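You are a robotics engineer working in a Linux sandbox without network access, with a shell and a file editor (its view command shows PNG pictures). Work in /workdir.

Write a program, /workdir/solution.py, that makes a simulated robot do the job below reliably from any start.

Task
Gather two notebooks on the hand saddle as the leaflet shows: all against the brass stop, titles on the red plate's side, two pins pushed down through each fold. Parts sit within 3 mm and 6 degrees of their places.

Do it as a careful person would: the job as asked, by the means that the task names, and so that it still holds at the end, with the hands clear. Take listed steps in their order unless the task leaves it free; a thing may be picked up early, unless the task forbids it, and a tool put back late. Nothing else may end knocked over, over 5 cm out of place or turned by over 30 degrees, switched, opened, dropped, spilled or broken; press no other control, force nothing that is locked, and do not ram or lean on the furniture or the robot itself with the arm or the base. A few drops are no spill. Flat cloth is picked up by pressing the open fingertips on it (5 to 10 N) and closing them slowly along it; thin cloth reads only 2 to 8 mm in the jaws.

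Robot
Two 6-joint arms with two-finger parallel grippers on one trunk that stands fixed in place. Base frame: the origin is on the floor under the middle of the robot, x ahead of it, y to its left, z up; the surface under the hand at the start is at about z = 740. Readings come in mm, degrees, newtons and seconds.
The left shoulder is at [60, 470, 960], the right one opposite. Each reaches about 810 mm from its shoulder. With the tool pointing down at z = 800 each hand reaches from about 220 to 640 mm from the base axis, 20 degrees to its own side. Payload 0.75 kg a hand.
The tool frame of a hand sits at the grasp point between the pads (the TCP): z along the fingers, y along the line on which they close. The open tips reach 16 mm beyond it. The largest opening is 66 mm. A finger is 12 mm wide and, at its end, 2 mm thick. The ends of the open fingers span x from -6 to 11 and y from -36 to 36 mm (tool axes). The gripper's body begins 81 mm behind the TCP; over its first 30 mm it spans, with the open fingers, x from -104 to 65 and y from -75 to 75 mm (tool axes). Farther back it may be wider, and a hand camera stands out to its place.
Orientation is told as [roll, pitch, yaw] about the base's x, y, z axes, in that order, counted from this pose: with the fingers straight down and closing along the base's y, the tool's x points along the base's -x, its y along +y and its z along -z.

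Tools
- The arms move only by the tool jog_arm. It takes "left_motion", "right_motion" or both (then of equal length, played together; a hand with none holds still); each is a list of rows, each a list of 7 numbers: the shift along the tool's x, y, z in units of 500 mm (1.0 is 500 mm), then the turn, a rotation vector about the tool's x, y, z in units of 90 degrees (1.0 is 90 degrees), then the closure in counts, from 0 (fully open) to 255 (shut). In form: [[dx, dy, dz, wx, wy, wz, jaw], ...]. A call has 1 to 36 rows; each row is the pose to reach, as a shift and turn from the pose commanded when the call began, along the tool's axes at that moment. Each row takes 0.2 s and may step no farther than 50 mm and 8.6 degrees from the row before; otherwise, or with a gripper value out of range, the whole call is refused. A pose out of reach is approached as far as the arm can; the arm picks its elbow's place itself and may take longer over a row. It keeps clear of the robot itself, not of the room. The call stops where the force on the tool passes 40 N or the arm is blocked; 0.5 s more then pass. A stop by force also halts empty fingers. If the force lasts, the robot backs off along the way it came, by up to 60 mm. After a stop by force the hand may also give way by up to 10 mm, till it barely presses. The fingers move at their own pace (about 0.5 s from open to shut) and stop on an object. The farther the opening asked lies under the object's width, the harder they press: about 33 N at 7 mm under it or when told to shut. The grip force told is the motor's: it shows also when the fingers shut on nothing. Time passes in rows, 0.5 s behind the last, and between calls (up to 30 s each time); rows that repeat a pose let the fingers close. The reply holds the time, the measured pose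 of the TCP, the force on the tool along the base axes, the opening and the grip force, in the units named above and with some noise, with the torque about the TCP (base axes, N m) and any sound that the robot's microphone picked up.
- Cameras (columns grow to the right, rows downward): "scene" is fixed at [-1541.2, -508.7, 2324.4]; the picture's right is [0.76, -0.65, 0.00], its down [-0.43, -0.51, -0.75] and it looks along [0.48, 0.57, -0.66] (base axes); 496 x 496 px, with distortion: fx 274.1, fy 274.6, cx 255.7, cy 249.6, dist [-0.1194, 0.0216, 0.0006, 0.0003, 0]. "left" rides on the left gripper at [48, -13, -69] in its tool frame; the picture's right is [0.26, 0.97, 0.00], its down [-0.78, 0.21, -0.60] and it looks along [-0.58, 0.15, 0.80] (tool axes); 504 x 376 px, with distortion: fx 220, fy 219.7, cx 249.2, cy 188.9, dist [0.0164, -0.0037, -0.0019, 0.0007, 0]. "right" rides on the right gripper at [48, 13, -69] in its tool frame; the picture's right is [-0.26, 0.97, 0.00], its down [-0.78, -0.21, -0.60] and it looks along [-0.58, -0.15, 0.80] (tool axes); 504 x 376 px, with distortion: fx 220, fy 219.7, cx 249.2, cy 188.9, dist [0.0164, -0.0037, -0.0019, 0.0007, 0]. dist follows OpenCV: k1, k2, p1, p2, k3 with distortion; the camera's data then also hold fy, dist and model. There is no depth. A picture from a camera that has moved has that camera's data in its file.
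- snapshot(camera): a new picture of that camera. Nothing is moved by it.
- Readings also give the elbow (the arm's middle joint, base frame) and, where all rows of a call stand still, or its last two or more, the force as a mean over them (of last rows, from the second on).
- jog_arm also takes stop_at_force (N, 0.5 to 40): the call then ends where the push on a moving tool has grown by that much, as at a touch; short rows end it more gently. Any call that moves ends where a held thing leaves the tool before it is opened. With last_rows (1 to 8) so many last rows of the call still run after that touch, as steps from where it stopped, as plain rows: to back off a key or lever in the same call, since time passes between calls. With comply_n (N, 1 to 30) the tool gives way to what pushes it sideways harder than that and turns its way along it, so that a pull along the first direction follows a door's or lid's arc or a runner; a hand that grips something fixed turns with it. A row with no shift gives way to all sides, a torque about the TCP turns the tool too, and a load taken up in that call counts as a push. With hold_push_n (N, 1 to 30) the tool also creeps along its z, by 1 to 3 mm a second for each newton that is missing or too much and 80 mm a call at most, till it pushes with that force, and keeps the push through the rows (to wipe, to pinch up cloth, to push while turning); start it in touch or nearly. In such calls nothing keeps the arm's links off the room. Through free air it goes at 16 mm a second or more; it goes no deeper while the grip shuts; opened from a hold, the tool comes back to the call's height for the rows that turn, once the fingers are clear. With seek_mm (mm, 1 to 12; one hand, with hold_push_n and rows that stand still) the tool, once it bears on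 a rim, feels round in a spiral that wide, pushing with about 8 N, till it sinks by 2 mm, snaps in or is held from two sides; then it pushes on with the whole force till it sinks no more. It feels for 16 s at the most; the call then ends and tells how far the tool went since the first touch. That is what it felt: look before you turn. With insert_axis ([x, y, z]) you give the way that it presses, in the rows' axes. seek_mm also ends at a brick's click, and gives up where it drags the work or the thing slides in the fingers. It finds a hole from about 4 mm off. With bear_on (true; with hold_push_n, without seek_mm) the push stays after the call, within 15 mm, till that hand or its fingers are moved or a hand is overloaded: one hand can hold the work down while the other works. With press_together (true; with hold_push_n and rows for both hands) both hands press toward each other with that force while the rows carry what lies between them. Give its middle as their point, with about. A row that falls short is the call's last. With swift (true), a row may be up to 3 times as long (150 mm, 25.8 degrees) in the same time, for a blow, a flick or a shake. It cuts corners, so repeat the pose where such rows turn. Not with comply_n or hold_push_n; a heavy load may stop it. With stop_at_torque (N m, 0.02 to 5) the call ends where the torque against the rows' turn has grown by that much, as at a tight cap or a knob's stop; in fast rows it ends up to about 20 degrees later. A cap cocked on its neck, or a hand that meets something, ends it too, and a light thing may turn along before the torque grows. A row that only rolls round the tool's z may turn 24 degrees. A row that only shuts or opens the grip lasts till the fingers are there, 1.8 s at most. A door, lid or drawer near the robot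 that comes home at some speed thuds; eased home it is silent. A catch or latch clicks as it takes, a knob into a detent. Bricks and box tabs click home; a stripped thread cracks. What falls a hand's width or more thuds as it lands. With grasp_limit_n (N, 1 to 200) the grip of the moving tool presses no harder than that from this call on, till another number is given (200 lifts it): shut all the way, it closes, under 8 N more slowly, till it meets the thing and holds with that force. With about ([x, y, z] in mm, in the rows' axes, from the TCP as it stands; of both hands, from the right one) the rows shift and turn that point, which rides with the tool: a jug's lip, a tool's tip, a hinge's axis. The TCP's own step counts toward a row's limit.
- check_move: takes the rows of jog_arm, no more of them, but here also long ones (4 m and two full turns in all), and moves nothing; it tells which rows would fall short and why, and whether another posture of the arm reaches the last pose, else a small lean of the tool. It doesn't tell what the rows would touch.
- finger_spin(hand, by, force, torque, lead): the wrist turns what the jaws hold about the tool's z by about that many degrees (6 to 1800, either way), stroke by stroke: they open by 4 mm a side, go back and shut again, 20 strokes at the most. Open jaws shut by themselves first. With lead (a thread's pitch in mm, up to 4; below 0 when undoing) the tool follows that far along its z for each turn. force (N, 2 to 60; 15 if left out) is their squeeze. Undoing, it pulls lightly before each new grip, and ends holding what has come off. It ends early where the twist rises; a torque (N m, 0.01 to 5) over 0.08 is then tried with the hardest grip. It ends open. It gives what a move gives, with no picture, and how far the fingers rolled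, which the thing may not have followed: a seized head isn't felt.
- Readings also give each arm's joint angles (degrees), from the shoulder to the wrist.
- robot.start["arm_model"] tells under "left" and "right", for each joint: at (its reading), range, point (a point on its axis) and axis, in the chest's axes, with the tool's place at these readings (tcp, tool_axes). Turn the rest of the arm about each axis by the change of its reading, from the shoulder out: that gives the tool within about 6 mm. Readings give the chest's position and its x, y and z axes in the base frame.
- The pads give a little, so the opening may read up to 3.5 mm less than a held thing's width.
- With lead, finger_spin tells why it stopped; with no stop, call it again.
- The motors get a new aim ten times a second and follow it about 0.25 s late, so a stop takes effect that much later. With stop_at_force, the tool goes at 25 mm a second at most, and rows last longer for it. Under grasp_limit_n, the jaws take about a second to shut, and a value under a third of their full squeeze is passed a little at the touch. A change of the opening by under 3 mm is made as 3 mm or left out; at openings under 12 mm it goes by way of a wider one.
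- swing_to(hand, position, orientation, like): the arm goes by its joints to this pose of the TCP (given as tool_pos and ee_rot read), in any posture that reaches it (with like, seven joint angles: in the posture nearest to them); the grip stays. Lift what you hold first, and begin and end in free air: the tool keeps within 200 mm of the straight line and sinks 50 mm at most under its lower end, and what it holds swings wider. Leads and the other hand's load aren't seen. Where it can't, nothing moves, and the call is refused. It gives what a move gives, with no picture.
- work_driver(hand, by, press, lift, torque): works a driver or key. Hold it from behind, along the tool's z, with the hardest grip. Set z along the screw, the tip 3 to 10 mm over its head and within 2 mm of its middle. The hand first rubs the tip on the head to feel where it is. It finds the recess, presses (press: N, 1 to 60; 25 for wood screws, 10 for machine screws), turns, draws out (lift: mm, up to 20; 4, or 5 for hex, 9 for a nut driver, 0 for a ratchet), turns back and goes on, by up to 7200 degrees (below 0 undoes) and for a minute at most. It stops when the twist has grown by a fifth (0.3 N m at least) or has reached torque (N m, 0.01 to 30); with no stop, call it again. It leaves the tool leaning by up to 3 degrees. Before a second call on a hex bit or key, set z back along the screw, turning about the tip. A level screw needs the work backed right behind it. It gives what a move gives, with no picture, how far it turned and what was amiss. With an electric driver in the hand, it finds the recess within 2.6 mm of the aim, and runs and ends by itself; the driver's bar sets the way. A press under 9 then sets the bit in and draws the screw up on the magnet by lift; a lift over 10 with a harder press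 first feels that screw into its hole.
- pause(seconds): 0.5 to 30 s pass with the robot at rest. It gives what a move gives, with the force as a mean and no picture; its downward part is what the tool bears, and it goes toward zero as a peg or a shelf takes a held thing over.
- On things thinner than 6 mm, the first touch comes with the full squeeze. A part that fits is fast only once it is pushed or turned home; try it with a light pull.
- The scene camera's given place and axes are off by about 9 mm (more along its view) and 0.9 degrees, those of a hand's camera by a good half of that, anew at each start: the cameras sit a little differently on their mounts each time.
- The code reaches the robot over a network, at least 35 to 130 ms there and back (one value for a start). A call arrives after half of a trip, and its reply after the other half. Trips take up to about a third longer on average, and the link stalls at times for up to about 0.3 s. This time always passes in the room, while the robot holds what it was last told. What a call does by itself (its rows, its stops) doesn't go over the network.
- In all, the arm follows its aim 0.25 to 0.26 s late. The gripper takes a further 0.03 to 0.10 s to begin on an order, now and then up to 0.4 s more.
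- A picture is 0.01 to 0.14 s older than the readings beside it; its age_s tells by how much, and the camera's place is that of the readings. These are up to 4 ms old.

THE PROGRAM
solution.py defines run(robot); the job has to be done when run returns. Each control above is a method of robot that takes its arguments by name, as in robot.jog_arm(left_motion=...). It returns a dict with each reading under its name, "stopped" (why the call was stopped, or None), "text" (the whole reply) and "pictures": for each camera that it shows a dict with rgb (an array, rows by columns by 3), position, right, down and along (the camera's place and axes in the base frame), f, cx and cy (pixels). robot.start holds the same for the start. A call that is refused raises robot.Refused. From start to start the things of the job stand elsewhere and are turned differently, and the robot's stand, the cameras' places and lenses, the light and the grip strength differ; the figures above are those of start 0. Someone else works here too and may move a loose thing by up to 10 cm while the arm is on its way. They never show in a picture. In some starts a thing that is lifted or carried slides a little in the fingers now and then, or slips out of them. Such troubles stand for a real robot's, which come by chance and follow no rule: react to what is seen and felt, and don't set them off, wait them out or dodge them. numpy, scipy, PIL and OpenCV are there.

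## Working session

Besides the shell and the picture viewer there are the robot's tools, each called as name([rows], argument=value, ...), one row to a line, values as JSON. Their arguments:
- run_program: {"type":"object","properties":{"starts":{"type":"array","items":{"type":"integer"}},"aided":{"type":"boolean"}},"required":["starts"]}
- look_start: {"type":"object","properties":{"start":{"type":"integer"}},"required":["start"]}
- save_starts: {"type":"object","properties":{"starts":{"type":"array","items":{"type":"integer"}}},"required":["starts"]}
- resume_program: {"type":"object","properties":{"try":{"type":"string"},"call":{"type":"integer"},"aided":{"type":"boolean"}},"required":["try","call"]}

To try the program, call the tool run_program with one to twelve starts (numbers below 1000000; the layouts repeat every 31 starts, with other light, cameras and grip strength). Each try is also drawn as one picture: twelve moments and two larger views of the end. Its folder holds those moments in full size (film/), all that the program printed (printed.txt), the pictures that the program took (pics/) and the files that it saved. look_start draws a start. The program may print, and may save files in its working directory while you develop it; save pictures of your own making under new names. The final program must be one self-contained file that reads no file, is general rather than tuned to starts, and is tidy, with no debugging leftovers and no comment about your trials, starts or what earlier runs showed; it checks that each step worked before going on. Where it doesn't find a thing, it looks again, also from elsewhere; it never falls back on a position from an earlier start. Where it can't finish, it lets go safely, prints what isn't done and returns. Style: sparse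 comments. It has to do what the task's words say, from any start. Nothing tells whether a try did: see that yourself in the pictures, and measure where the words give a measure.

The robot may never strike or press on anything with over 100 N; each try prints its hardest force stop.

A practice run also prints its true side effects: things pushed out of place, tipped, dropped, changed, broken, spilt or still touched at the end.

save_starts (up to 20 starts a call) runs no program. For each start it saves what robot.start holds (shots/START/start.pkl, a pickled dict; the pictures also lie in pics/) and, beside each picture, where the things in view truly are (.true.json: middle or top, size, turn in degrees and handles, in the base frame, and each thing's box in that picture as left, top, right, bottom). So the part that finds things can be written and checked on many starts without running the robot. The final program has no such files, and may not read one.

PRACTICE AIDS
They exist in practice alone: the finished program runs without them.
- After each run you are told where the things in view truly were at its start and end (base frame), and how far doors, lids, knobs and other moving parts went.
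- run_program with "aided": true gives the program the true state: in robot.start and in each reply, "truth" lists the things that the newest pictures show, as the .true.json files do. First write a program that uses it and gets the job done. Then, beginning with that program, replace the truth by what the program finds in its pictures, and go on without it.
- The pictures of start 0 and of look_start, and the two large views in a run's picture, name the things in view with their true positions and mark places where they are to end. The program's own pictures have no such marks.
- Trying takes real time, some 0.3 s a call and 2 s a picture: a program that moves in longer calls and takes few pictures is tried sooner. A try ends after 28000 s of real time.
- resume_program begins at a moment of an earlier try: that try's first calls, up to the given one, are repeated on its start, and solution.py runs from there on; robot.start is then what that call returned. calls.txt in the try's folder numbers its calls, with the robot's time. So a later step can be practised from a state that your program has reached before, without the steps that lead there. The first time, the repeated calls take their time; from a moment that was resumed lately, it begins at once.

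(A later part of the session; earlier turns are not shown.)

```bash
cd /workdir; sed -n 70,275p src/b_vision.py
```

```text
        if name == "edge":
            soft = cv2.GaussianBlur(self.image, (0, 0), 1.0)
            slope = np.sqrt(sum(cv2.Sobel(soft, cv2.CV_32F, *d) ** 2 for d in ((1, 0), (0, 1))).sum(2)) / 8
            return cv2.GaussianBlur(ramp(slope, 3, 14), (0, 0), 1.0)
        if name == "line":
            soft = cv2.GaussianBlur(self.image, (0, 0), 0.8)
            return ramp(np.linalg.norm(soft - cv2.medianBlur(self.image.astype(np.uint8), 13), axis=2), 6, 36)
        red, blue, light = np.moveaxis(self.tone - self.wood, -1, 0)
        return {
            "white": lambda: ramp(blue, 7, 13) * ramp(-blue, -33, -27) * ramp(red, -22, -16) * ramp(-red, -4, 0)
            * ramp(light, -55, -35),
            "yellow": lambda: ramp(-blue, 12, 22) * ramp(red, -16, -9) * ramp(light, -70, -45),
            "blue": lambda: ramp(blue, 21, 29) * ramp(-red, 14, 21) * ramp(red, -55, -43) * ramp(light, -70, -45),
            "teal": lambda: ramp(blue, 6, 13) * ramp(-red, 8, 26) * (1 - self.colour("blue") * ramp(light, -35, -20)),
            "purple": lambda: ramp(red, 3, 16) * ramp(blue, 2, 12) * (1 - self.colour("red")),
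            "red": lambda: ramp(red, 30, 55) * ramp(red - blue, 25, 45),
            "label": lambda: ramp(blue, 5, 11) * ramp(red, -24, -17) * ramp(-red, -7, -1),
            "plate": lambda: ramp(red, 6, 14) * ramp(blue, -2, 5),
            "brass": lambda: ramp(-blue, 8, 22) * ramp(red, -2, 5),
            "steel": lambda: ramp(-light, 8, 20) * ramp(light, -85, -65) * ramp(red, -22, -15) * ramp(-red, -14, -7)
            * ramp(blue, -16, -8) * ramp(-blue, -28, -20),
        }[name]()

    def profile(self, image, pixels, normals, offsets, width=3.0):
        along = np.c_[normals[:, 1], -normals[:, 0]]
        rows = pixels[:, None] + offsets[None, :, None] * normals[:, None]
        strips = [(rows + k * along[:, None]).astype(np.float32) for k in np.linspace(-width, width, 5)]
        return np.mean([cv2.remap(image, s[..., 0], s[..., 1], cv2.INTER_CUBIC, borderMode=cv2.BORDER_REPLICATE)
                        for s in strips], 0)

    def contrast(self, pixels, normals, reach, marks=None):
        """Edge strength along each normal, and how well the colours on both sides suit the mark."""
        offsets = np.arange(-np.ceil(reach) - 6, np.ceil(reach) + 6.1, 0.5)
        slope = 2 * gaussian_filter1d(self.profile(self.image, pixels, normals, offsets), 1.2, 1, 1, mode="nearest")
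        g = np.linalg.norm(slope, axis=2)
        gate = np.ones_like(g)
        if marks is None:
            return offsets, g, gate
        for k in np.flatnonzero(marks.shaft):
            half = int(np.clip(round(2 * SHAFT_RADIUS * self.f / np.linalg.norm(marks.points[k] - self.camera[:3, 3])), 3, 8))
            g[k] = 1.5 * np.sqrt(np.maximum(-(np.roll(slope[k], half, 0) * np.roll(slope[k], -half, 0)).sum(1), 0))
        for colour, floor in GATED.items():
            rows = (marks.colour == colour) & ~marks.shaft
            if rows.any():
                shown = self.profile(self.colour(colour), pixels[rows], normals[rows], offsets)
                gate[rows] = floor + (1 - floor) * ramp(np.abs(np.roll(shown, 5, 1) - np.roll(shown, -5, 1)), 0.1, 0.6)
        return offsets, g, gate

    def find_edges(self, pixels, normals, reach, marks=None):
        """Offset (px) along each normal to the likeliest edge, and a weight for it."""
        reach = np.broadcast_to(reach, len(pixels))[:, None]
        offsets, g, gate = self.contrast(pixels, normals, reach.max(), marks)
        mid, near = g[:, 1:-1], offsets[1:-1]
        peaks = (mid > g[:, :-2]) & (mid >= g[:, 2:]) & (mid > 3) & (np.abs(near) <= reach + 0.5)
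        merit = peaks * np.minimum(mid, 25) * gate[:, 1:-1] * np.exp(-0.5 * (near / (0.6 * reach)) ** 2)
        i, k = merit.argmax(1) + 1, np.arange(len(pixels))
        a, b, c = g[k, i - 1], g[k, i], g[k, i + 1]
        found = merit.max(1) > 0
        offset = offsets[i] + 0.25 * (a - c) / np.minimum(a - 2 * b + c, -1e-6)
        return np.where(found, offset, 0), found * np.minimum(b / 12, 1) * gate[k, i]

    def normals(self, points, tangents, camera=None):
        step = unit(self.project(points + 0.3 * tangents, camera) - self.project(points, camera))
        return np.c_[-step[:, 1], step[:, 0]]


def fit_mount(views, given):
    """The camera's pose in the tool's frame, from the outline of the open fingers."""
    view = View.__new__(View)
    view.__dict__.update(views[0].__dict__, image=np.max([v.image for v in views], 0))
    points, tangents, inner = finger_outline(OPEN)
    normals = view.normals(points, tangents, given)
    normals *= np.sign(((view.project(points, given) - view.project(inner, given)) * normals).sum(1))[:, None]
    light = cv2.GaussianBlur(np.clip(view.image.max(2), 50, 110), (0, 0), 1.5)

    def score(tries):
        pixels = view.project(points - tries[:, None], given)
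        return (view.at(light, pixels + 3 * normals) - view.at(light, pixels - 3 * normals)).mean(1)

    def mount(x):
        return pose(twist(x)[:3, :3] @ given[:3, :3], given[:3, 3] + x[3:])

    x = np.r_[0, 0, 0, climb(score, np.zeros(3), np.full(3, 9.0), 8, 3000)[0]]
    prior = np.array([6, 6, 6, 1e-3, 1e-3, 1e-3])
    for reach in (5, 3, 2, 2):
        pixels = view.project(points, mount(x))
        offset, weight = view.find_edges(pixels, normals, reach)
        jac = np.array([((view.project(points, mount(x + d * 0.01)) - pixels) * normals).sum(1) * 100
                        for d in np.eye(6)]).T
        step = np.zeros(6)
        for _ in range(5):
            w = 4 * weight / (1 + ((offset - jac @ step) / (0.2 * reach)) ** 2)
            step = np.linalg.solve(jac.T @ (jac * w[:, None]) + np.diag(prior), jac.T @ (w * offset) - prior * x)
        x += step
    return mount(x)


# ---------------------------------------------------------------- the scene

class Thing:
    def __init__(self, kind, colour, local, parent, index):
        self.kind, self.colour, self.local, self.parent, self.index = kind, colour, local, parent, index
        self.shape = SHAPES[kind]
        self.tracked, self.facing, self.score, self.origin = kind != "pin", 0.0, 0.0, local
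        self.support, self.samples = 0.0, 0
        self.block, self.stray, self.failures = None, False, []

    def __repr__(self):
        return f"{self.colour} {self.kind}"


class Scene:
    """Kalman filter over the errors of both arms and the poses of all things."""

    # joint zeros, sag under load, the shoulder's place, the tool's place, and a rest that changes with the posture
    ARM_SPREAD = np.r_[1.5, 1, 1, 2.5, 1.5, 2.5, 0.15, 0.3, 0.4, 0.3, 0.3, 0.3, 3, 3, 3, 0.3, 0.3, 0.3, 0.8, 0.8, 0.8,
                       0.15, 0.15, 0.15, 0.7, 0.7, 0.7]

    def __init__(self, stock):
        n = len(self.ARM_SPREAD)
        self.index = {hand: np.arange(n) + k * n for k, hand in enumerate(HANDS)}
        self.things = [Thing(kind, colour, shift(x=-3000), None, 2 * n + 6 * k + np.arange(6))
                       for k, (kind, colour) in enumerate(stock)]
        self.readings, self.openings, self.seen_at, self.mounts, self.wood = {}, {}, {}, {}, {}
        self.reset()

    def reset(self):
        self.errors = {hand: np.zeros(len(self.ARM_SPREAD)) for hand in HANDS}
        self.cov = np.diag(np.r_[self.ARM_SPREAD, self.ARM_SPREAD, np.zeros(6 * len(self.things))] ** 2)

    def put(self, thing, local, spread, parent=None):
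        thing.local, thing.parent = local, parent
        self.cov[thing.index] = self.cov[:, thing.index] = 0
        self.loosen(thing, spread)

    def turn_round(self, thing):
        flip = np.array([-1, -1, 1, -1, -1, 1])
        thing.local, thing.facing = thing.local @ turn(2, 180), -thing.facing
        self.cov[thing.index] *= flip[:, None]
        self.cov[:, thing.index] *= flip

    def loosen(self, thing, spread):
        """Adds doubt about a thing's turn and shift; a held thing turns about the fingertips."""
        lever = np.eye(6)
        if thing.parent in HANDS:
            lever[3:, :3] = np.radians(np.cross(apply(inv(thing.local), TIP), np.eye(3))).T
        self.cov[np.ix_(thing.index, thing.index)] += (lever * np.square(spread)) @ lever.T

    def tool(self, hand, q=None, errors=None):
        q = self.readings[hand] if q is None else q
        e = self.errors[hand] if errors is None else errors
        true = q + e[:6]
        true[[1, 2, 4]] += e[6:9] * gravity_load(hand, q)[[1, 2, 4]]
        base = shift(*shoulder(hand))
        return base @ twist(e[9:15]) @ inv(base) @ forward(hand, true) @ twist(e[15:21] + e[21:27])

    def tool_jacobian(self, hand):
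        back, e = inv(self.tool(hand)), self.errors[hand]
        return np.array([untwist(back @ self.tool(hand, errors=e + d * 0.01)) * 100 for d in np.eye(len(e))]).T

    def joints_for(self, hand, goal):
        """The readings at which the tool truly has this pose."""
        aim = goal
        for _ in range(4):
            aim = aim @ inv(self.tool(hand, joints(hand, aim))) @ goal
        return joints(hand, aim)

    def shortfall(self, hand):
        """By how much the outstretched arm reaches less far than its readings tell."""
        q = np.array([15.0, 56, 40, 0, 75, 0])
        return stretch(hand, forward(hand, q)) - stretch(hand, self.tool(hand, q))

    def frame(self, of):
        if of is None:
            return np.eye(4)
        return self.tool(of) if of in HANDS else self.frame(of.parent) @ of.local

    def aim(self, view):
        self.readings.update(view.readings)
        view.camera = self.tool(view.hand) @ self.mounts[view.hand]

    def nudge(self, x):
        for hand in HANDS:
            self.errors[hand] = self.errors[hand] + x[self.index[hand]]
        for thing in self.things:
            thing.local = thing.local @ twist(x[thing.index])

    def triangles(self, without=()):
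        return np.concatenate([apply(self.frame(t), t.shape.triangles) for t in self.things if t not in without])

    def mask_hand(self, view, hand):
        """Blanks what the other hand covers in a view."""
        self.aim(view)
        tool = self.tool(hand)
        view.blank([apply(inv(view.camera) @ tool, piece) for piece in finger_hulls(self.openings[hand]) + BODY_BOXES], 5)

    def masked(self, view, things):
        """A copy of a view in which these things are blanked."""
        view = copy.copy(view)
        view.clear = view.clear.copy()
        view.blank([apply(inv(view.camera) @ self.frame(t), t.shape.edges.reshape(-1, 3)) for t in things], 5)
        return view

    def solids(self, without=()):
        """Poses and convex hulls of all that the hands must keep clear of."""
        things = [t for t in self.things if t not in without]
```

```bash
cd /workdir; sed -n 276,452p src/b_vision.py
```

```text
        return ([(self.frame(t), h) for t in things for h in t.shape.hulls]
                + [(t.block, PIN_BLOCK) for t in self.things if t.block is not None]
                + [(self.frame(self.things[0]), h) for h in AROUND_BOARD] + [(np.eye(4), h) for h in ROBOT + [TABLE]])

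    def visible(self, view, points, without=()):
        ok = view.at(view.clear, view.project(points)) > 0
        ok[ok] = ~hidden(view.camera[:3, 3], points[ok], self.triangles(without))
        return ok

    def outline(self, view, things):
        """Evenly spaced visible marks on the things' edges and along the pins' shafts."""
        parts = [np.zeros((0, 9))]
        for number, thing in enumerate(things):
            shape, frame, pin = thing.shape, self.frame(thing), thing.kind == "pin"
            sight = apply(inv(frame), view.camera[:3, 3]) - shape.edges.mean(1)
            a, b = (sight * shape.face_a).sum(1) > 0, (sight * shape.face_b).sum(1) > 0
            edges = [(edge, False) for edge in shape.edges[(a != b) | (a & b & shape.crease)]]
            if pin:
                standing_in_block = thing.parent is None and frame[2, 2] > 0.9
                edges.append(([(0, 0, -PIN_HEAD - 1), (0, 0, -34 if standing_in_block else 3 - PIN_LENGTH)], True))
            for edge, shaft in edges:
                start, end = apply(frame, edge)
                length = np.linalg.norm(end - start)
                if length < (1 if pin else 5):
                    continue
                line = np.linspace(start, end, int(length / 4) + 3)
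                pixels = view.project(line)
                inside = ((pixels > -20) & (pixels < view.size + 20)).all(1)
                if inside.sum() < 2:
                    continue
                run = np.r_[0, np.cumsum(np.linalg.norm(np.diff(pixels[inside], axis=0), axis=1))]
                count = max(int((run[-1] - 4) / (4 if pin else 7)), int(pin))
                if count < 1:
                    continue
                spots = 2 + (np.arange(count) + 0.5) * (run[-1] - 4) / count
                points = np.array([np.interp(spots, run, c) for c in line[inside].T]).T
                parts.append(np.c_[points, np.tile(np.r_[(end - start) / length, number, 1 / (1 + count / 12), shaft], (count, 1))])
        rows = np.concatenate(parts)
        rows = rows[self.visible(view, rows[:, :3])]
        owner = rows[:, 6].astype(int)
        return Marks(owner, rows[:, :3], rows[:, 3:6], rows[:, 7], rows[:, 8] > 0, np.array([t.colour for t in things])[owner])

    def jacobian(self, view, things, owner, points, normals, arms):
        """Change of each point's picture along its normal with every unknown."""
        p = apply(inv(view.camera), points)
        slope = np.c_[normals, -(normals * p[:, :2]).sum(1) / p[:, 2]] * view.f / p[:, 2:] @ view.camera[:3, :3].T
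        jac = np.zeros((len(points), len(self.cov)))

        def add(of, rows, sign):
            m = self.frame(of)
            block = sign * np.c_[np.radians(np.cross(points[rows] - m[:3, 3], slope[rows])) @ m[:3, :3],
                                 slope[rows] @ m[:3, :3]]
            if of in HANDS:
                jac[np.ix_(rows, self.index[of])] += block @ arms[of]
            else:
                jac[np.ix_(rows, of.index)] += block

        add(view.hand, np.arange(len(points)), -1)
        for number, of in enumerate(things):
            while of is not None:
                add(of, np.flatnonzero(owner == number), 1)
                of = None if of in HANDS else of.parent
        return jac, p[:, 2]

    def coarse_step(self, view, pixels, normals, jac, marks):
        """Draws from the present uncertainty till the model lies on strong edges."""
        values, vectors = np.linalg.eigh(self.cov)
        root = vectors * np.sqrt(np.maximum(values, 0))
        u, s, vt = np.linalg.svd(jac @ root, full_matrices=False)
        k = int(np.clip((s > 0.4 * np.sqrt(len(pixels))).sum(), 1, 14))
        offsets, g, gate = view.contrast(pixels, normals, 30, marks)
        g = gaussian_filter1d(np.minimum(g, 12) * gate, 2.2, 1) * marks.share[:, None]
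        rows = np.arange(len(pixels))

        def score(tries):
            columns = np.round(2 * (tries @ (u[:, :k] * s[:k]).T - offsets[0])).astype(int)
            return g[rows, np.clip(columns, 0, len(offsets) - 1)].sum(1) - 4 * (tries ** 2).sum(1)

        return root @ vt[:k].T @ climb(score, np.zeros(k), np.ones(k), 10, 1500)[0]

    def observe(self, view, without=()):
        """Corrects the unknowns by the things at rest in a picture."""
        self.mask_hand(view, HANDS[view.hand == "left"])
        self.judge_light(view)
        for hand in HANDS:
            self.forget_posture(hand)
        things, saddle = [t for t in self.things if t.tracked and t.parent not in HANDS and t not in without], self.things[1]
        before = self.state()
        self.fit(view, things)
        if saddle in things and saddle.samples >= 30 and saddle.support < 0.7:
            first, support = self.state(), saddle.support
            self.restore(before)
            self.loosen(saddle, (0.1, 0.1, 1, 4, 2, 0.2))
            self.fit(view, things)
            note("refit", round(support, 2), round(saddle.support, 2), saddle.samples, untwist(inv(first[2][1]["local"]) @ saddle.local)[2:5]) if saddle.support > support + 0.15 else 0
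            if saddle.support < support + 0.15:
                self.restore(first)
                self.aim(view)

    def track(self, view, thing, spread, others=()):
        """Fits one thing that may have shifted by spread or more; a fold also at other offsets along its ridge."""
        before, start, results = self.state(), thing.local, []

        def attempt(scale, along=0.0):
            self.restore(before)
            thing.local = thing.local @ shift(along)
            self.loosen(thing, scale * np.array(spread) + (0, 0, 0, 3 * bool(along), 0, 0))
            self.fit(view, [thing])
            ends = self.end_contrast(view, thing) if thing.kind in FOLDS else 1
            merit = thing.support + 0.8 * ends - 0.04 * scale - 0.08 * bool(along)
            thing.support = min(thing.support, ends + 0.2)
            results.append((merit, self.state()))
            return thing.support > 0.85 and ends > 0.9

        if not attempt(1) and not attempt(3) and thing.kind in FOLDS:
            self.restore(results[0][1])
            fitted = (inv(start) @ thing.local)[0, 3]
            self.aim(view)
            others = [fitted + self.overshoot(view, thing), *others]
        for along in others:
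            if abs(along) > 3:
                attempt(1, along)
        self.restore(max(results, key=lambda result: result[0])[1])
        self.aim(view)
        note("OVERSHOOT", (inv(start) @ thing.local)[0, 3]) if np.argmax([r[0] for r in results]) > 1 else 0

    def end_contrast(self, view, fold):
        """How far the two sides of a fold's fitted ends differ; those of a printed line do not."""
        marks = self.outline(view, [fold])
        ends = np.abs(marks.tangents @ self.frame(fold)[:3, 0]) < 0.5
        if not ends.any():
            return 0.85
        points = marks.points[ends]
        sides = view.profile(view.image, view.project(points), view.normals(points, marks.tangents[ends]), np.array([-4.5, 4.5]))
        return (ramp(np.linalg.norm(sides[:, 0] - sides[:, 1], axis=1), 8, 30).sum() + 3.4) / (ends.sum() + 4)

    def overshoot(self, view, fold):
        """How far along the ridge a fold's colour ends from its fitted ends."""
        frame, offsets, merit = self.frame(fold), np.arange(-66, 67, 2.0), 0
        eye = apply(inv(frame), view.camera[:3, 3])
        for end in (-1, 1):
            rim = leaf_points([end * FOLD_LENGTH / 2], np.arange(4, 84, 6))
            rim = rim[np.sign(rim[:, 1]) * eye[1] + (eye[2] - FOLD_HEIGHT) * SLOPE > 8]
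            points = apply(frame, rim + offsets[:, None, None] * (1, 0, 0))
            seen = self.visible(view, points.reshape(-1, 3), [fold]).reshape(points.shape[:2])
            shown = np.where(seen, view.at(view.colour(fold.colour), view.project(points)), np.nan)
            merit += end * np.nansum([np.roll(shown, k, 0) - np.roll(shown, -k, 0) for k in (1, 2, 3)], (0, 2))[3:-3]
        return offsets[3 + merit.argmax()] * (merit.max() > 3)

    def state(self):
        return dict(self.errors), self.cov.copy(), [dict(vars(thing)) for thing in self.things]

    def restore(self, state):
        self.errors, self.cov = dict(state[0]), state[1].copy()
        for thing, values in zip(self.things, state[2]):
            vars(thing).update(values)

    def fit(self, view, things):
        arms = {hand: self.tool_jacobian(hand) for hand in HANDS}
        x, cov = np.zeros(len(self.cov)), self.cov
        for thing in things:
            thing.support, thing.samples = 0.0, 0
        for limit in (None, 7, 4, 2.5, 2):
            self.aim(view)
            marks = self.outline(view, things)
            if len(marks.points) < 6:
                break
            pixels, normals = view.project(marks.points), view.normals(marks.points, marks.tangents)
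            jac, depth = self.jacobian(view, things, marks.owner, marks.points, normals, arms)
            doubt = np.sqrt(((jac @ self.cov) * jac).sum(1))
            if limit is None:
                if np.percentile(doubt, 90) > 1.8:
                    x = self.coarse_step(view, pixels, normals, jac, marks)
                    self.nudge(x)
                continue
            reach = np.clip(3 * doubt, 2, limit)
            offset, weight = view.find_edges(pixels, normals, reach, marks)
```

```bash
cd /workdir; cat src/c_motion.py
```

```text
# ---------------------------------------------------------------- moving

def box_points(corners):
    low, high = corners.min(0), corners.max(0)
    points = grid(*[np.linspace(a, b, int(np.ceil((b - a) / 24)) + 1) for a, b in zip(low, high)])
    return points[((points == low) | (points == high)).any(1)]


BODY = np.concatenate([box_points(box) for box in BODY_BOXES])
HAND_HULLS = [hull(box) for box in BODY_BOXES] + [hull(np.concatenate(finger_hulls(36)))]
FOREARM_HULL = hull(grid((-45, 45), (-45, 45), (-40, FOREARM)))
ASTRAY = np.array([9, 9, 9, 35, 35, 35])
PIN_AXIS = grid([0], [0], np.linspace(-PIN_LENGTH, 0, 5))
FOLD_RIM = np.concatenate([leaf_points(np.linspace(-70, 70, 8), (0, 43, 86)), leaf_points((-70, 70), (21, 65))])


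def finger_points(opening, count=9):
    pieces = finger_hulls(opening)
    blades = [piece[:4] + t * (piece[4:] - piece[:4]) for piece in pieces[::2] for t in np.linspace(0, 1, count)]
    return np.concatenate(blades + pieces[1::2])


def arm_points(hand, tool):
    """Points along the forearm's underside."""
    _, elbow, wrist, _ = links(hand, joints(hand, tool))
    return np.linspace(elbow[:3, 3], wrist[:3, 3], 8) - (0, 0, 40)


def arm_solids(hand, tool):
    return [(tool, h) for h in HAND_HULLS] + [(links(hand, joints(hand, tool))[1], FOREARM_HULL)]


class Obstacles:
    def __init__(self, solids):
        planes = [np.c_[h[:, :3] @ m[:3, :3].T, h[:, 3] - h[:, :3] @ m[:3, :3].T @ m[:3, 3]] for m, h in solids]
        self.starts = np.cumsum([0] + [len(p) for p in planes[:-1]])
        self.planes = np.concatenate(planes)

    def each(self, points):
        return np.maximum.reduceat(points @ self.planes[:, :3].T + self.planes[:, 3], self.starts, 1)

    def distance(self, points):
        """Least distance to any of the solids; those far from the points' middle are passed over."""
        middle = points.mean(0)
        rough = self.each(middle[None])[0]
        near = np.flatnonzero(rough < rough.min() + np.linalg.norm(points - middle, axis=1).max())
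        ends = np.r_[self.starts[1:], len(self.planes)]
        return min((self.planes[a:b, :3] @ points.T + self.planes[a:b, 3:]).max(0).min()
                   for a, b in zip(self.starts[near], ends[near]))


def drawn_in(hand, path):
    """The poses, shifted toward the shoulder as far as the arm's reach and its wrist demand."""
    path = np.array(path)
    for _ in range(60):
        far = (stretch(hand, path) > REACH + 2.5) | (joints(hand, path)[:, 4] > JOINT_HIGH[4] - 7)
        far[[0, -1]] = False
        if not far.any():
            break
        path[far, :3, 3] -= 3 * unit(wrist_offset(hand, path[far]) * (1, 1, 0))
    return path


def arc(hand, start, goal, bulge, long_way):
    """Poses on a bowed arc about the shoulder, with the tool turning about the vertical."""
    centre = shoulder(hand) * (1, 1, 0)
    a, b = (np.array([np.hypot(*p[:2]), np.arctan2(p[1], p[0]), p[2]]) for p in (start[:3, 3] - centre, goal[:3, 3] - centre))
    change = goal[:3, :3] @ start[:3, :3].T
    yaw = np.degrees(np.arctan2(change[1, 0] - change[0, 1], change[0, 0] + change[1, 1]))
    yaw -= np.copysign(360, yaw) * long_way
    rest = Rotation.from_matrix(turn(2, -yaw)[:3, :3] @ change).as_rotvec()
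    length = np.linalg.norm(goal[:3, 3] - start[:3, 3]) + 2 * abs(bulge)
    t = np.linspace(0, 1, int(max(length / 15, abs(yaw) / 5, np.linalg.norm(rest) * 15)) + 2)[:, None]
    radius, angle, z = (a + t * (b - a) + np.sin(np.pi * t) * (bulge, 0, 0)).T
    path = np.tile(np.eye(4), (len(t), 1, 1))
    path[:, :3, :3] = (Rotation.from_euler("z", t * yaw, degrees=True) * Rotation.from_rotvec(t * rest)).as_matrix() @ start[:3, :3]
    path[:, :3, 3] = centre + np.c_[radius * np.cos(angle), radius * np.sin(angle), z]
    return list(path)


def by_joints(hand, start, goal):
    ends = joints(hand, drawn_in(hand, [start, start, goal, goal])[1:3])
    return [forward(hand, q) for q in np.linspace(*ends, int(np.abs(ends[1] - ends[0]).max() / 3) + 2)]


def passage(hand, start, goal, points, obstacles):
    """Poses that lead up, over and down to the goal, as low and as straight as is safe."""
    def room(m):
        return obstacles.distance(np.r_[apply(m, points), arm_points(hand, m)])

    goal = within_reach(hand, goal)
    least, lowest = np.minimum([room(start) - 2, room(goal) - 2], 8), max(min(start[2, 3], goal[2, 3]), 820)
    ways = [(rise / 40 + extra, lowest + rise, shape) for rise in np.arange(0, max(1101 - lowest, 1), 20)
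            for extra, shape in ((0, (0, 0)), (1, (-50, 0)), (1.5, (45, 0)), (2, (-110, 0)), (3, (0, 1)), (4, (-70, 1)), (12, None))]
    best = (np.inf, None)
    for cost, height, shape in sorted(ways, key=lambda way: way[0]):
        if cost >= best[0]:
            break
        ends = [raised(m, max(height - m[2, 3], 0)) for m in (start, goal)]
        over = arc(hand, *ends, *shape) if shape else by_joints(hand, *ends)
        legs = line(start, ends[0])[:-1], over, line(ends[1], goal)[1:]
        path = drawn_in(hand, sum(legs, []))
        q = joints(hand, path)
        cost += 40 * (np.abs(np.diff(q, axis=0)).max() > 25 or ((q < JOINT_LOW) | (q > JOINT_HIGH))[1:-1].any())
        wanted = np.repeat((least[0], 22, least[1]), [len(leg) for leg in legs])
        for k in np.argsort(np.arange(len(path)) % 5, kind="stable"):
            if cost < best[0]:
                cost += (max(wanted[k] - room(path[k]), 0) / 9) ** 2
        best = min(best, (cost, path), key=lambda way: way[0])
    note("passage", round(best[0], 1), best[1][:, 2, 3].max().round(), len(best[1])) if best[0] > 6 else 0
    return list(best[1])


def line(start, goal):
    step = untwist(inv(start) @ goal)
    count = int(max(np.linalg.norm(step[3:]) / 8, np.linalg.norm(step[:3]) / 3)) + 2
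    return [blend(start, goal, t) for t in np.linspace(0, 1, count)]


def raised(m, height):
    return shift(z=height) @ m


class Arm:
    """One arm. Its joints rest within a band of friction round their command, so commands lead by that much."""

    SAG = np.array([0, 0.16, 0.14, 0, 0.3, 0])
    BAND, BAND_LOAD = np.array([0.19, 0.1, 0.18, 0.18, 0.3, 0.18]), np.array([0, 0.11, 0.035, 0, 0, 0])

    def __init__(self, robot, scene, hand):
        self.robot, self.scene, self.hand = robot, scene, hand
        self.nominal_mount = inv(read_pose(robot.start, hand)) @ camera_pose(robot.start["pictures"][hand])
        self.command, self.bias, self.jaw, self.held, self.width = None, np.zeros(6), 0, None, 0.0
        self.read(robot.start)

    def read(self, reply):
        self.reply = reply
        for hand in HANDS:
            self.scene.readings[hand] = joints(hand, read_pose(reply, hand))
            self.scene.openings[hand] = reply[hand + "_opening"]
        return reply

    @property
    def q(self):
        return self.scene.readings[self.hand]

    @property
    def tool(self):
        return self.scene.tool(self.hand)

    @property
    def opening(self):
        return self.scene.openings[self.hand]

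    @property
    def holds(self):
        return self.jaw == 255 and self.opening >= self.width / 2 - 0.3

    @property
    def force(self):
        return np.array(self.reply[self.hand + "_wrist_force"])

    def friction(self, q):
        """Middle and half width of the band in which reading minus command lies."""
        load = gravity_load(self.hand, q)
        return self.SAG * load + self.bias, self.BAND + self.BAND_LOAD * np.abs(load)

    def snap(self):
        picture = self.robot.snapshot(camera=self.hand)["pictures"][self.hand]
        self.scene.readings[self.hand] = joints(self.hand, camera_pose(picture) @ inv(self.nominal_mount))
        view = View(self.hand, picture, dict(self.scene.readings), dict(self.scene.openings))
        if self.hand in self.scene.mounts:
            view.mask_fingers(self.scene.mounts[self.hand])
        return view

    def swing(self, m):
        angles = Rotation.from_matrix((m @ inv(DOWN))[:3, :3]).as_euler("xyz", degrees=True)
        q = joints(self.hand, m)
        self.read(self.robot.swing_to(hand=self.hand, position=m[:3, 3].tolist(), orientation=angles.tolist(),
                                      like=np.insert(q, 2, 0).tolist()))
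        self.command = q

    def settle(self):
        """Puts the command to where the arm is, so that it is known again and presses on nothing."""
        self.command = self.q - self.friction(self.q)[0]
        with suppress(self.robot.Refused):
            self.swing(forward(self.hand, self.command))

    def play(self, commands, **options):
        """Sends joint commands as rows; tells whether they all ran."""
        poses, commands = [forward(self.hand, self.command)], np.clip(commands, JOINT_LOW + 1, JOINT_HIGH - 1)
        for m in (forward(self.hand, q) for q in commands):
            last, step = poses[-1], untwist(inv(poses[-1]) @ m)
            count = int(max(np.linalg.norm(step[:3]) / 8, np.linalg.norm(step[3:]) / 46)) + 1
            poses += [blend(last, m, (k + 1) / count) for k in range(count)]
        for first in range(0, len(poses) - 1, 36):
            part = poses[first:first + 37]
            steps = [untwist(inv(part[0]) @ m) for m in part[1:]]
            rows = [(s[3:] / 500).tolist() + (s[:3] / 90).tolist() + [self.jaw] for s in steps]
            self.read(self.robot.jog_arm(**{self.hand + "_motion": rows}, **options))
            stopped = self.reply["stopped"] or ""
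            astray = np.abs(untwist(inv(forward(self.hand, self.q)) @ part[-1]) / ASTRAY).max() > 1
            if stopped or astray:
                note("ASTRAY", self.q, commands[-1]) if not stopped else 0
                self.width = np.inf if "left the tool" in stopped else self.width
                for thing in self.scene.things[:2] if "force" in stopped else ():
                    self.scene.loosen(thing, (0, 0, 0.7, 3, 3, 0))
                self.settle()
                return False
        self.command = commands[-1]
        return True

    def follow(self, path, speed=1.0, free=True, **options):
        """Moves through true tool poses; speed 1 is about 130 mm or 33 degrees a second."""
        track = np.array([self.q] + [self.scene.joints_for(self.hand, within_reach(self.hand, m)) for m in path[1:]])
        steps = [untwist(inv(a) @ b) for a, b in zip(path, path[1:])]
        run = np.r_[0, np.cumsum([max(np.linalg.norm(s[3:]) / 26, np.linalg.norm(s[:3]) / 6.5) + 1e-6 for s in steps])]
        count = int(run[-1] / speed) + 2
        ease = np.linspace(0, 1, count + 1)
        ease -= np.sin(2 * np.pi * ease) / (2 * np.pi) * min(0.6, 3 / count)
        track = np.array([np.interp(ease * run[-1], run, column) for column in track.T]).T
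        way, mark, commands = np.zeros(6), self.q.copy(), []
        middle, band = self.friction(self.q)
        lead = np.clip((self.command - self.q + middle) / band, -1, 1) * (np.ptp(track, axis=0) > 0.06)
        for q in track[1:]:
            moved = np.abs(q - mark) > 0.06
            way[moved] = lead[moved] = np.sign(q - mark)[moved]
            mark[moved] = q[moved]
            middle, band = self.friction(q)
            commands.append(q - middle + band * lead)
        before = self.q
        if not self.play(commands + commands[-1:], **options):
            return False
        miss = (self.q - track[-1]) * (free and stretch(self.hand, path[-1]) < 590)
        if np.abs(miss).max() > 1.2:
            note("resync", self.hand, miss)
            self.settle()
        else:
            self.bias += 0.25 * miss * ((np.abs(self.q - before) > 1) & (way != 0))
        return True

    def go(self, goal, speed=1.0, **options):
        return self.follow(line(self.tool, goal), speed, **options)

    def step(self, change, urge):
        """Turns the joints by small angles and leaves the command in the middle of their friction."""
        target = self.q + change
        middle, band = self.friction(target)
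        done = self.play([target - middle + (band + urge) * np.sign(change)] * 3 + [target - middle])
        self.bias += done * ((np.arange(6) != 1) | (change != 0)) * 0.2 * np.clip(self.q - target, -0.4, 0.4)
        return done

    def trim(self, goal, point=TIP, tolerance=(1.0, 1.0, 2.5), tries=4, axes=np.eye(3)):
        """Small joint steps that bring a point of the tool to its goal, within a tolerance along each of the axes."""
        scale = np.r_[1.6 / np.array(tolerance), np.full(3, 0.6), 0.4]

        def error(q):
            m = self.scene.tool(self.hand, q)
            return scale * np.r_[axes @ (apply(m, point) - apply(goal, point)),
                                 Rotation.from_matrix(m[:3, :3] @ goal[:3, :3].T).as_rotvec(degrees=True),
                                 max(stretch(self.hand, forward(self.hand, q)) - STEADY_REACH - 2, 0)]

        urge = np.zeros(6)
        for _ in range(tries):
            before, wanted = self.q, -error(self.q)
            miss = wanted[:3] / scale[:3]
            if np.linalg.norm(miss[:2] / tolerance[:2]) < 1 and abs(miss[2]) < tolerance[2]:
                break
            jac = np.array([error(self.q + d * 0.01) + wanted for d in np.eye(6)]).T * 100
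            used = np.array([1, abs(miss[2]) > max(3.3, tolerance[2]), 1, 1, 1, 1], float)
            for _ in range(2):
                change = used * np.linalg.solve((jac * used).T @ (jac * used) + np.eye(6), (jac * used).T @ wanted)
                used *= np.abs(change) > 0.04
            if not self.step(change * used, urge):
                break
            stuck = (self.q - before)[1] * np.sign(change[1]) < 0.4 * abs(change[1])
            urge[1] = (urge[1] + 0.15) * (stuck and used[1])

    def sink_axes(self, place):
        """Rows of axes at a place; turning the shoulder alone moves a point there along the third."""
        out = unit(place - shoulder(self.hand))
        across = unit(np.cross((0, 0, 1), out))
        return np.array([out, across, np.cross(out, across)])

    def sink(self, depth):
        """Lowers the tool by the shoulder alone, the steadiest way to go straight down at the shoulder's height."""
        lever = np.linalg.norm((self.tool[:3, 3] - shoulder(self.hand))[:2])
        middle, band = self.friction(self.q)
        command = self.q - middle
        command[1] += band[1] + np.degrees(depth / lever)
        return self.play([command] * 2)

    def open_to(self, opening):
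        """Sets the opening for the next move."""
        self.jaw = int(round(255 * (1 - opening / OPEN)))

    def grip(self, opening, force=None):
        self.open_to(opening)
        self.play([self.command] * (7 if force else 3), **({"grasp_limit_n": force} if force else {}))

    def points(self):
        """The hand and what it holds, in the tool's frame."""
        parts = [BODY, finger_points(self.opening)]
        if self.held:
            parts.append(apply(self.held.local, PIN_AXIS if self.held.kind == "pin" else FOLD_RIM))
        return np.concatenate(parts)

    def travel(self, goal, speed=1.0):
        other = HANDS[self.hand == "left"]
        obstacles = Obstacles(self.scene.solids([self.held]) + arm_solids(other, self.scene.tool(other)))
        expect(self.follow(passage(self.hand, self.tool, goal, self.points(), obstacles), speed),
               f"the {self.hand} arm was stopped on its way")
```

```bash
cd /workdir; cat src/d_plan.py
```

```text
# ---------------------------------------------------------------- choosing grasps

PINCH_DEPTH, DRAG_DEPTH, FOLD_OPENING, LEAF_OPENING = 3.0, 9.0, 36.0, 12.0
HOVER, GLIDE, WORST = 108.0, 16.0, 55.0
AIRBORNE = 14.0  # the cost of carrying a fold high up by its spine, from where it may drop
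BOARD_PLACES = grid(np.arange(-360, 361, 30), np.arange(-120, 121, 10), np.arange(0, 360, 22.5))
NEARBY = grid(np.arange(-48, 49, 12), np.arange(-48, 49, 12), np.arange(-105, 106, 15))
Grasps = namedtuple("Grasps", "takes holds costs opening risk on_leaf", defaults=[False])
Plan = namedtuple("Plan", "cost hand grasps grasp goal tool")
NO_PLAN = Plan(np.inf, None, None, None, None, None)


def strain(hand, tools, margin=0):
    """How awkward each tool pose is; infinite where the arm cannot take it."""
    q, reach = joints(hand, tools), stretch(hand, tools) + margin
    room = np.minimum(q - JOINT_LOW, JOINT_HIGH - q).min(-1)
    cost = (np.maximum(reach - 575, 0) / 16) ** 2 + (np.maximum(reach - STEADY_REACH, 0) / 3) ** 2
    cost += (np.maximum(20 - room, 0) / 10) ** 2 + (np.maximum(32 - q[..., 4], 0) / 12) ** 2
    return np.where((reach < REACH) & (room > 6), cost, np.inf)


def spine_poses(rows, depth, share=1):
    """Tool poses in a fold's frame. The fingers lean along the ridge, so that one corner of each meets the spine."""
    return np.array([shift(offset, 0, FOLD_HEIGHT - depth) @ turn(0, across * share) @ turn(1, along * way)
                     @ turn(2, 90 - 90 * side) @ DOWN @ shift(*-TIP + (4.9 * side * way, 0, 0))
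                     for along, across, offset, way, side in rows])


def spine_grasps():
    """Poses in which a fold is taken by the middle of its spine and then held, and what speaks against each."""
    rows = grid(np.arange(20, 61, 5), np.arange(-16, 17, 4), (-5, 0, 5), (1, -1), (1, -1))
    costs = (((rows[:, :3] - (28, 0, 0)) / (22, 5, 3)) ** 2).sum(1) + 2
    return Grasps(spine_poses(rows, PINCH_DEPTH), spine_poses(rows, PINCH_DEPTH, 0), costs, FOLD_OPENING, 1.2)


def ridge_grasps():
    """Grasps for drawing a fold along the saddle, which bears it; they may lie deeper and off its middle."""
    rows = grid(np.arange(12, 77, 8), np.arange(-30, 31, 6), np.arange(-60, 61, 15), (1, -1), (1, -1))
    poses = spine_poses(rows, DRAG_DEPTH)
    return Grasps(poses, poses, (((rows[:, :3] - (20, 0, 0)) / (25, 9, 45)) ** 2).sum(1), FOLD_OPENING, 0.0)


def leaf_grasps():
    """Grasps on both faces of one leaf, at an end of the fold; one finger reaches under the leaf.

    For the sake of reach the fingers may come rolled against the leaf; it turns to lie flat between them.
    """
    rows, fingers, ridge = [], finger_points(LEAF_OPENING, 25), shift(z=FOLD_HEIGHT - 1.5)
    for end, leaf, side, lean, depth, overlap, roll in grid((1, -1), (1, -1), (1, -1), (25, 32, 40, 50, 60, 70),
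                                                            (40, 50, 60, 70), (5, 9), (0, 8, 16)):
        take, hold = (ridge @ turn(0, 20 * leaf) @ shift(end * (FOLD_LENGTH / 2 - overlap), 0, 4 - depth) @ turn(0, angle * leaf)
                      @ shift(z=-4) @ turn(1, end * lean) @ turn(2, 90 - 90 * side * end) @ DOWN @ shift(*-TIP - (4.9 * side, 0, 0))
                      for angle in (roll, 0))
        leaves = Obstacles([(ridge @ turn(0, angle), hull(grid((-70, 70), (-0.6, 0.6), (-90, 1.5)))) for angle in (-20, 20)])
        if leaves.distance(apply(take, fingers)) > 2.5:
            cost = ((lean - 42) / 24) ** 2 + ((depth - 58) / 25) ** 2 + (9 - overlap) / 3 + (1 - side) / 2 + (roll / 6) ** 2
            rows.append((take, hold, cost))
    return Grasps(*map(np.array, zip(*rows)), LEAF_OPENING, 0.3, True)


LEAVES, PINCHES, DRAGS = leaf_grasps(), spine_grasps(), ridge_grasps()


def backed(plan, distance):
    """The plan's grasp, drawn back along the way by which the fingers come."""
    return plan.grasp @ shift(z=-distance) if plan.grasps.on_leaf else raised(plan.grasp, distance)


def clearance(hand, tool, opening, obstacles, others):
    """Least room round the hand: the body to everything, the fingers to all but what they work on."""
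    body = np.r_[apply(tool, BODY), arm_points(hand, tool)]
    return min(obstacles.distance(body) - 4, others.distance(apply(tool, finger_points(opening))))


def crowding(room):
    return np.inf if room < 5 else (max(18 - room, 0) / 7) ** 2


def cheapest(plans):
    return min(plans, key=lambda plan: plan.cost, default=NO_PLAN)


def toil(hand, grasps, starts, goals):
    """The cost of carrying a fold between these tool poses."""
    turned = np.abs(joints(hand, goals) - joints(hand, starts)).max(-1)
    return grasps.risk * (np.linalg.norm((goals - starts)[..., :3, 3], axis=-1) + turned) / 110


class Planner:
    """Chooses hand and grasp for carrying one fold. A goal is a pair of a cost and the fold's pose."""

    def __init__(self, scene, fold):
        saddle = scene.things[1]
        self.scene, self.fold, self.stop = scene, fold, scene.frame(saddle)[:3, 3]
        self.all, self.own = Obstacles(scene.solids([fold])), Obstacles([(np.eye(4), fold.shape.hulls[0])])
        self.upright = Obstacles([solid for solid in scene.solids([fold, scene.things[0]]) if solid[1] is not TABLE])
        self.beside = Obstacles([solid for solid in scene.solids([fold] + [t for t in scene.things if t.parent is saddle])
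                                 if solid[1] is not saddle.shape.hulls[1]])

    def crowding(self, hand, grasps, place, grasp):
        room = clearance(hand, place @ grasp, grasps.opening, self.all, self.all if grasps.on_leaf else self.beside)
        return crowding(room) + crowding(self.own.distance(apply(grasp, BODY)) + 2)

    def strain(self, hand, grasps, place):
        """The cost of each grasp at a place. On the saddle only the outer end is free."""
        cost = strain(hand, place @ grasps.holds)
        if place[2, 3] < BOARD_Z + 20:
            return cost
        stop = apply(inv(place), self.stop)[0]
        cost += grasps.risk * np.minimum(strain(hand, raised(place, BOARD_Z + 50 + HOVER - place[2, 3]) @ grasps.holds), 4)
        if grasps.on_leaf:
            return np.where(grasps.holds[:, 0, 3] * stop > 0, np.inf, cost)
        return cost + 1.2 * (grasps.holds[:, 0, 0] * stop < 0)

    def carry(self, start, goals, grasps, bound):
        options = []
        for hand in (hand for hand in HANDS if all(thing.parent != hand for thing in self.scene.things)):
            takes = start @ grasps.takes
            pick = grasps.costs + strain(hand, takes, self.scene.shortfall(hand) + 4 * (grasps is PINCHES))
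            for failed in (grasp for user, grasp in self.fold.failures if user == hand):
                pick += 3 * np.exp(-(((grasps.takes - failed) * (1.5, 1.5, 1.5, 0.02)) ** 2).sum((1, 2)))
            for extra, goal in goals if pick.min() < bound else ():
                costs = pick + extra + self.strain(hand, grasps, goal) + toil(hand, grasps, takes, goal @ grasps.holds)
                options += [(costs[k], hand, k, goal) for k in np.flatnonzero(costs < bound)]
        best, picks = NO_PLAN._replace(cost=bound), {}
        for cost, hand, k, goal in sorted(options, key=lambda option: option[0])[:2500]:
            if cost >= best.cost:
                break
            if (hand, k) not in picks:
                picks[hand, k] = self.crowding(hand, grasps, start, grasps.takes[k])
            if cost + picks[hand, k] < best.cost:
                cost += picks[hand, k] + self.crowding(hand, grasps, goal, grasps.holds[k])
                best = cheapest([best, Plan(cost, hand, grasps, grasps.takes[k], goal, goal @ grasps.holds[k])])
        return best if best.hand else NO_PLAN

    def direct(self, start, goals, bound=WORST):
        """The better of a leaf grasp and a spine grasp, each with its own list of goals."""
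        leaf = self.carry(start, goals[0], LEAVES, bound)
        return cheapest([leaf, self.carry(start, goals[1], PINCHES, min(bound, leaf.cost))])

    def free(self, way, points):
        rooms = [self.upright.distance(apply(m, points)) for m in way]
        return min(rooms) > min(rooms[0] - 1, 5)

    def glide(self, start, plan):
        """The tool's straight way to a place on the board with the fold just above it, unless something is in it."""
        way, grasp = [raised(m, GLIDE) for m in line(start, plan.goal)], inv(plan.goal) @ plan.tool
        tools = [within_reach(plan.hand, m @ blend(plan.grasp, grasp, t)) for m, t in zip(way, np.linspace(0, 1, len(way)))]
        q = joints(plan.hand, np.array(tools))
        smooth = np.abs(np.diff(q, axis=0)).max() < 20 and ((q > JOINT_LOW) & (q < JOINT_HIGH)).all()
        return tools if smooth and self.free(way, FOLD_RIM) and self.free(tools, BODY) else None

    def guess(self, places, goals, kinds, spine=0.0):
        """Rough costs of carrying between each of the places and the goals."""
        guesses = np.full(len(places), np.inf)
        ends = [[self.beside.distance(apply(place, grid([end], (-12, 12), (60, 90)))) for place in places] for end in (-105, 105)]
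        tight = (np.maximum(22 - np.array(ends), 0) / 9) ** 2
        for (grasps, options), hand in itertools.product(zip(kinds, goals), HANDS):
            table = np.array([extra + grasps.costs + self.strain(hand, grasps, goal) for extra, goal in options])
            for k in np.argsort(table.min(0))[:160]:
                goal = options[table[:, k].argmin()][1]
                cost = table[:, k].min()
                cost += self.crowding(hand, grasps, goal, grasps.holds[k]) if cost < WORST else 0
                if cost < WORST:
                    tools = places @ grasps.holds[k]
                    cost += strain(hand, tools) + toil(hand, grasps, goal @ grasps.holds[k], tools)
                    guesses = np.minimum(guesses, cost + (tight[int(grasps.holds[k, 0, 3] > 0)] if grasps.on_leaf else spine))
        return guesses

    def relay(self, start, goals, bound=WORST):
        """The way to a free place on the board from which the fold can reach a goal; the cost is that of both ways."""
        board = self.scene.frame(self.scene.things[0])
        here = inv(board) @ start
        places = np.array([standing(*row, 0) for row in np.r_[BOARD_PLACES, NEARBY + (*here[:2, 3], heading(here))]])
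        feet = places[:, :2] @ grid((-42, 42), (-32, 32), [0], [1]).T
        places = board @ places[(np.abs(feet).max(2) < (416, 156)).all(1)]
        rooms = np.array([self.upright.distance(apply(place, FOLD_RIM)) for place in places])
        places, rooms = places[rooms > 7], rooms[rooms > 7]
        near = (np.linalg.norm((places - start)[:, :3, 3], axis=1) < 170) & (places[:, :3, 0] @ start[:3, 0] > -0.5)
        near[near] = [self.free([blend(start, place, t) for t in np.arange(0, 1, 0.2)], FOLD_RIM) for place in places[near]]
        guesses = (self.guess(places, [[(0, start)]] * 2, [kind._replace(holds=kind.takes) for kind in (LEAVES, PINCHES)], AIRBORNE * ~near)
                   + self.guess(places, goals, (LEAVES, PINCHES)) + (np.maximum(30 - rooms, 0) / 14) ** 2)
        best = NO_PLAN._replace(cost=bound)
        for _ in range(24):
            if guesses.min(initial=np.inf) >= best.cost:
                break
            place = places[guesses.argmin()]
            guesses[(np.linalg.norm((places - place)[:, :3, 3], axis=1) < 25) & (places[:, :3, 0] @ place[:3, 0] > 0.97)] = np.inf
            first = self.direct(start, [[(0, place)]] * 2, best.cost)
            if first.grasps is PINCHES and not self.glide(start, first):
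                first = self.direct(start, ([(0, place)], [(AIRBORNE, place)]), best.cost)
            if first.hand:
                best = cheapest([best, first._replace(cost=first.cost + self.direct(place, goals, best.cost - first.cost).cost)])
        return best if best.hand else NO_PLAN


PIN_OPENING = 30.0
PIN_GRIP_DEPTH = 12.0
PUSH_MARGIN = 24.0  # reach kept in hand for setting a pin upright


def pin_grasp(azimuth, lean):
    """Tool pose in a pin's frame; the wrist leans toward the azimuth, the camera below it."""
    return shift(z=-PIN_GRIP_DEPTH) @ turn(2, azimuth + 180) @ DOWN @ turn(1, -lean) @ shift(*-TIP)


PIN_LEANS, AZIMUTHS = np.arange(10, 86, 5), np.arange(0, 360, 10)
PIN_GRASPS = np.array([[pin_grasp(azimuth, lean) for azimuth in AZIMUTHS] for lean in PIN_LEANS])


def best_pin_grasp(scene, hand, pin, place, row, rise, margin):
    """Cost and tool pose for holding a pin at this place, and up to rise above it, with one of the leans."""
    tools, rest = place @ PIN_GRASPS[row], Obstacles(scene.solids([pin]))
    beside = Obstacles(scene.solids([pin] + [t for t in scene.things if t.kind in FOLDS and t.parent]))
    costs = np.maximum(strain(hand, tools, margin), strain(hand, raised(tools, rise), margin))
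    costs = costs + stretch(hand, tools) / 60 - min(stretch(hand, tools)) / 60
    best = (np.inf, None)
    for k in np.argsort(costs):
        if costs[k] >= best[0]:
            break
        room = clearance(hand, raised(tools[k], 3 * (place[2, 2] < 0.5)), PIN_OPENING, rest, beside) + 3
        best = min(best, (costs[k] + crowding(room), tools[k]), key=lambda option: option[0])
    return best


def pin_frame(scene, pin):
    """A pin's pose; one that stands in its block counts as upright."""
    return scene.frame(pin) if pin.stray else shift(*scene.frame(pin)[:3, 3])


def plan_pin(scene, pins, seat):
    """The cheapest cost, hand, pin, lean and tool poses for taking it and for pushing it into the seat."""
    best = (np.inf, None, None, None, None, None)
    for hand in HANDS:
        for row, lean in enumerate(PIN_LEANS):
            cost, push = best_pin_grasp(scene, hand, None, seat, row, 50, PUSH_MARGIN)
            cost += ((lean - 20) / 20) ** 2
            for pin in pins if cost < best[0] else ():
                more, take = best_pin_grasp(scene, hand, pin, pin_frame(scene, pin), row, 25, 0)
                if cost + more < best[0]:
                    best = (cost + more, hand, pin, row, take, push)
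    return best


def viewpoint(scene, hand, target, wish, distance, solids=()):
    """A free tool pose whose camera sees the target, from about the direction that wish rates lowest."""
    rows = grid(np.arange(0, 360, 15), (12, 24, 38, 52, 66, 80, 89), (0.85, 1, 1.25, 1.6, 2), np.arange(0, 360, 30))
    aim = Rotation.from_euler("ZYZ", np.c_[rows[:, 0], 270 - rows[:, 1], rows[:, 3]], degrees=True).as_matrix()
    toward = -aim[:, :, 2]
    cameras = np.tile(np.eye(4), (len(rows), 1, 1))
    cameras[:, :3, :3], cameras[:, :3, 3] = aim @ turn(0, -10)[:3, :3], target + toward * rows[:, 2:3] * distance
    tools = cameras @ inv(scene.mounts[hand])
    costs = wish(toward) + strain(hand, tools) + (np.log(rows[:, 2]) / 0.25) ** 2
    costs += np.linalg.norm(joints(hand, tools) - scene.readings[hand], axis=1) / 120 + 1.5 * (tools[:, 2, 2] > -0.35)
    obstacles = Obstacles(scene.solids() + list(solids))
    screens, points = Obstacles(list(solids)) if solids else None, np.r_[BODY, finger_points(OPEN)]
    for k in np.argsort(costs)[:min(np.isfinite(costs).sum(), 1500)]:
        if obstacles.distance(np.r_[apply(tools[k], points), arm_points(hand, tools[k])]) < 32:
            continue
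        if screens and screens.distance(np.linspace(cameras[k, :3, 3], target, 15)[:-2]) < 6:
            continue
        return tools[k]
    return None
```

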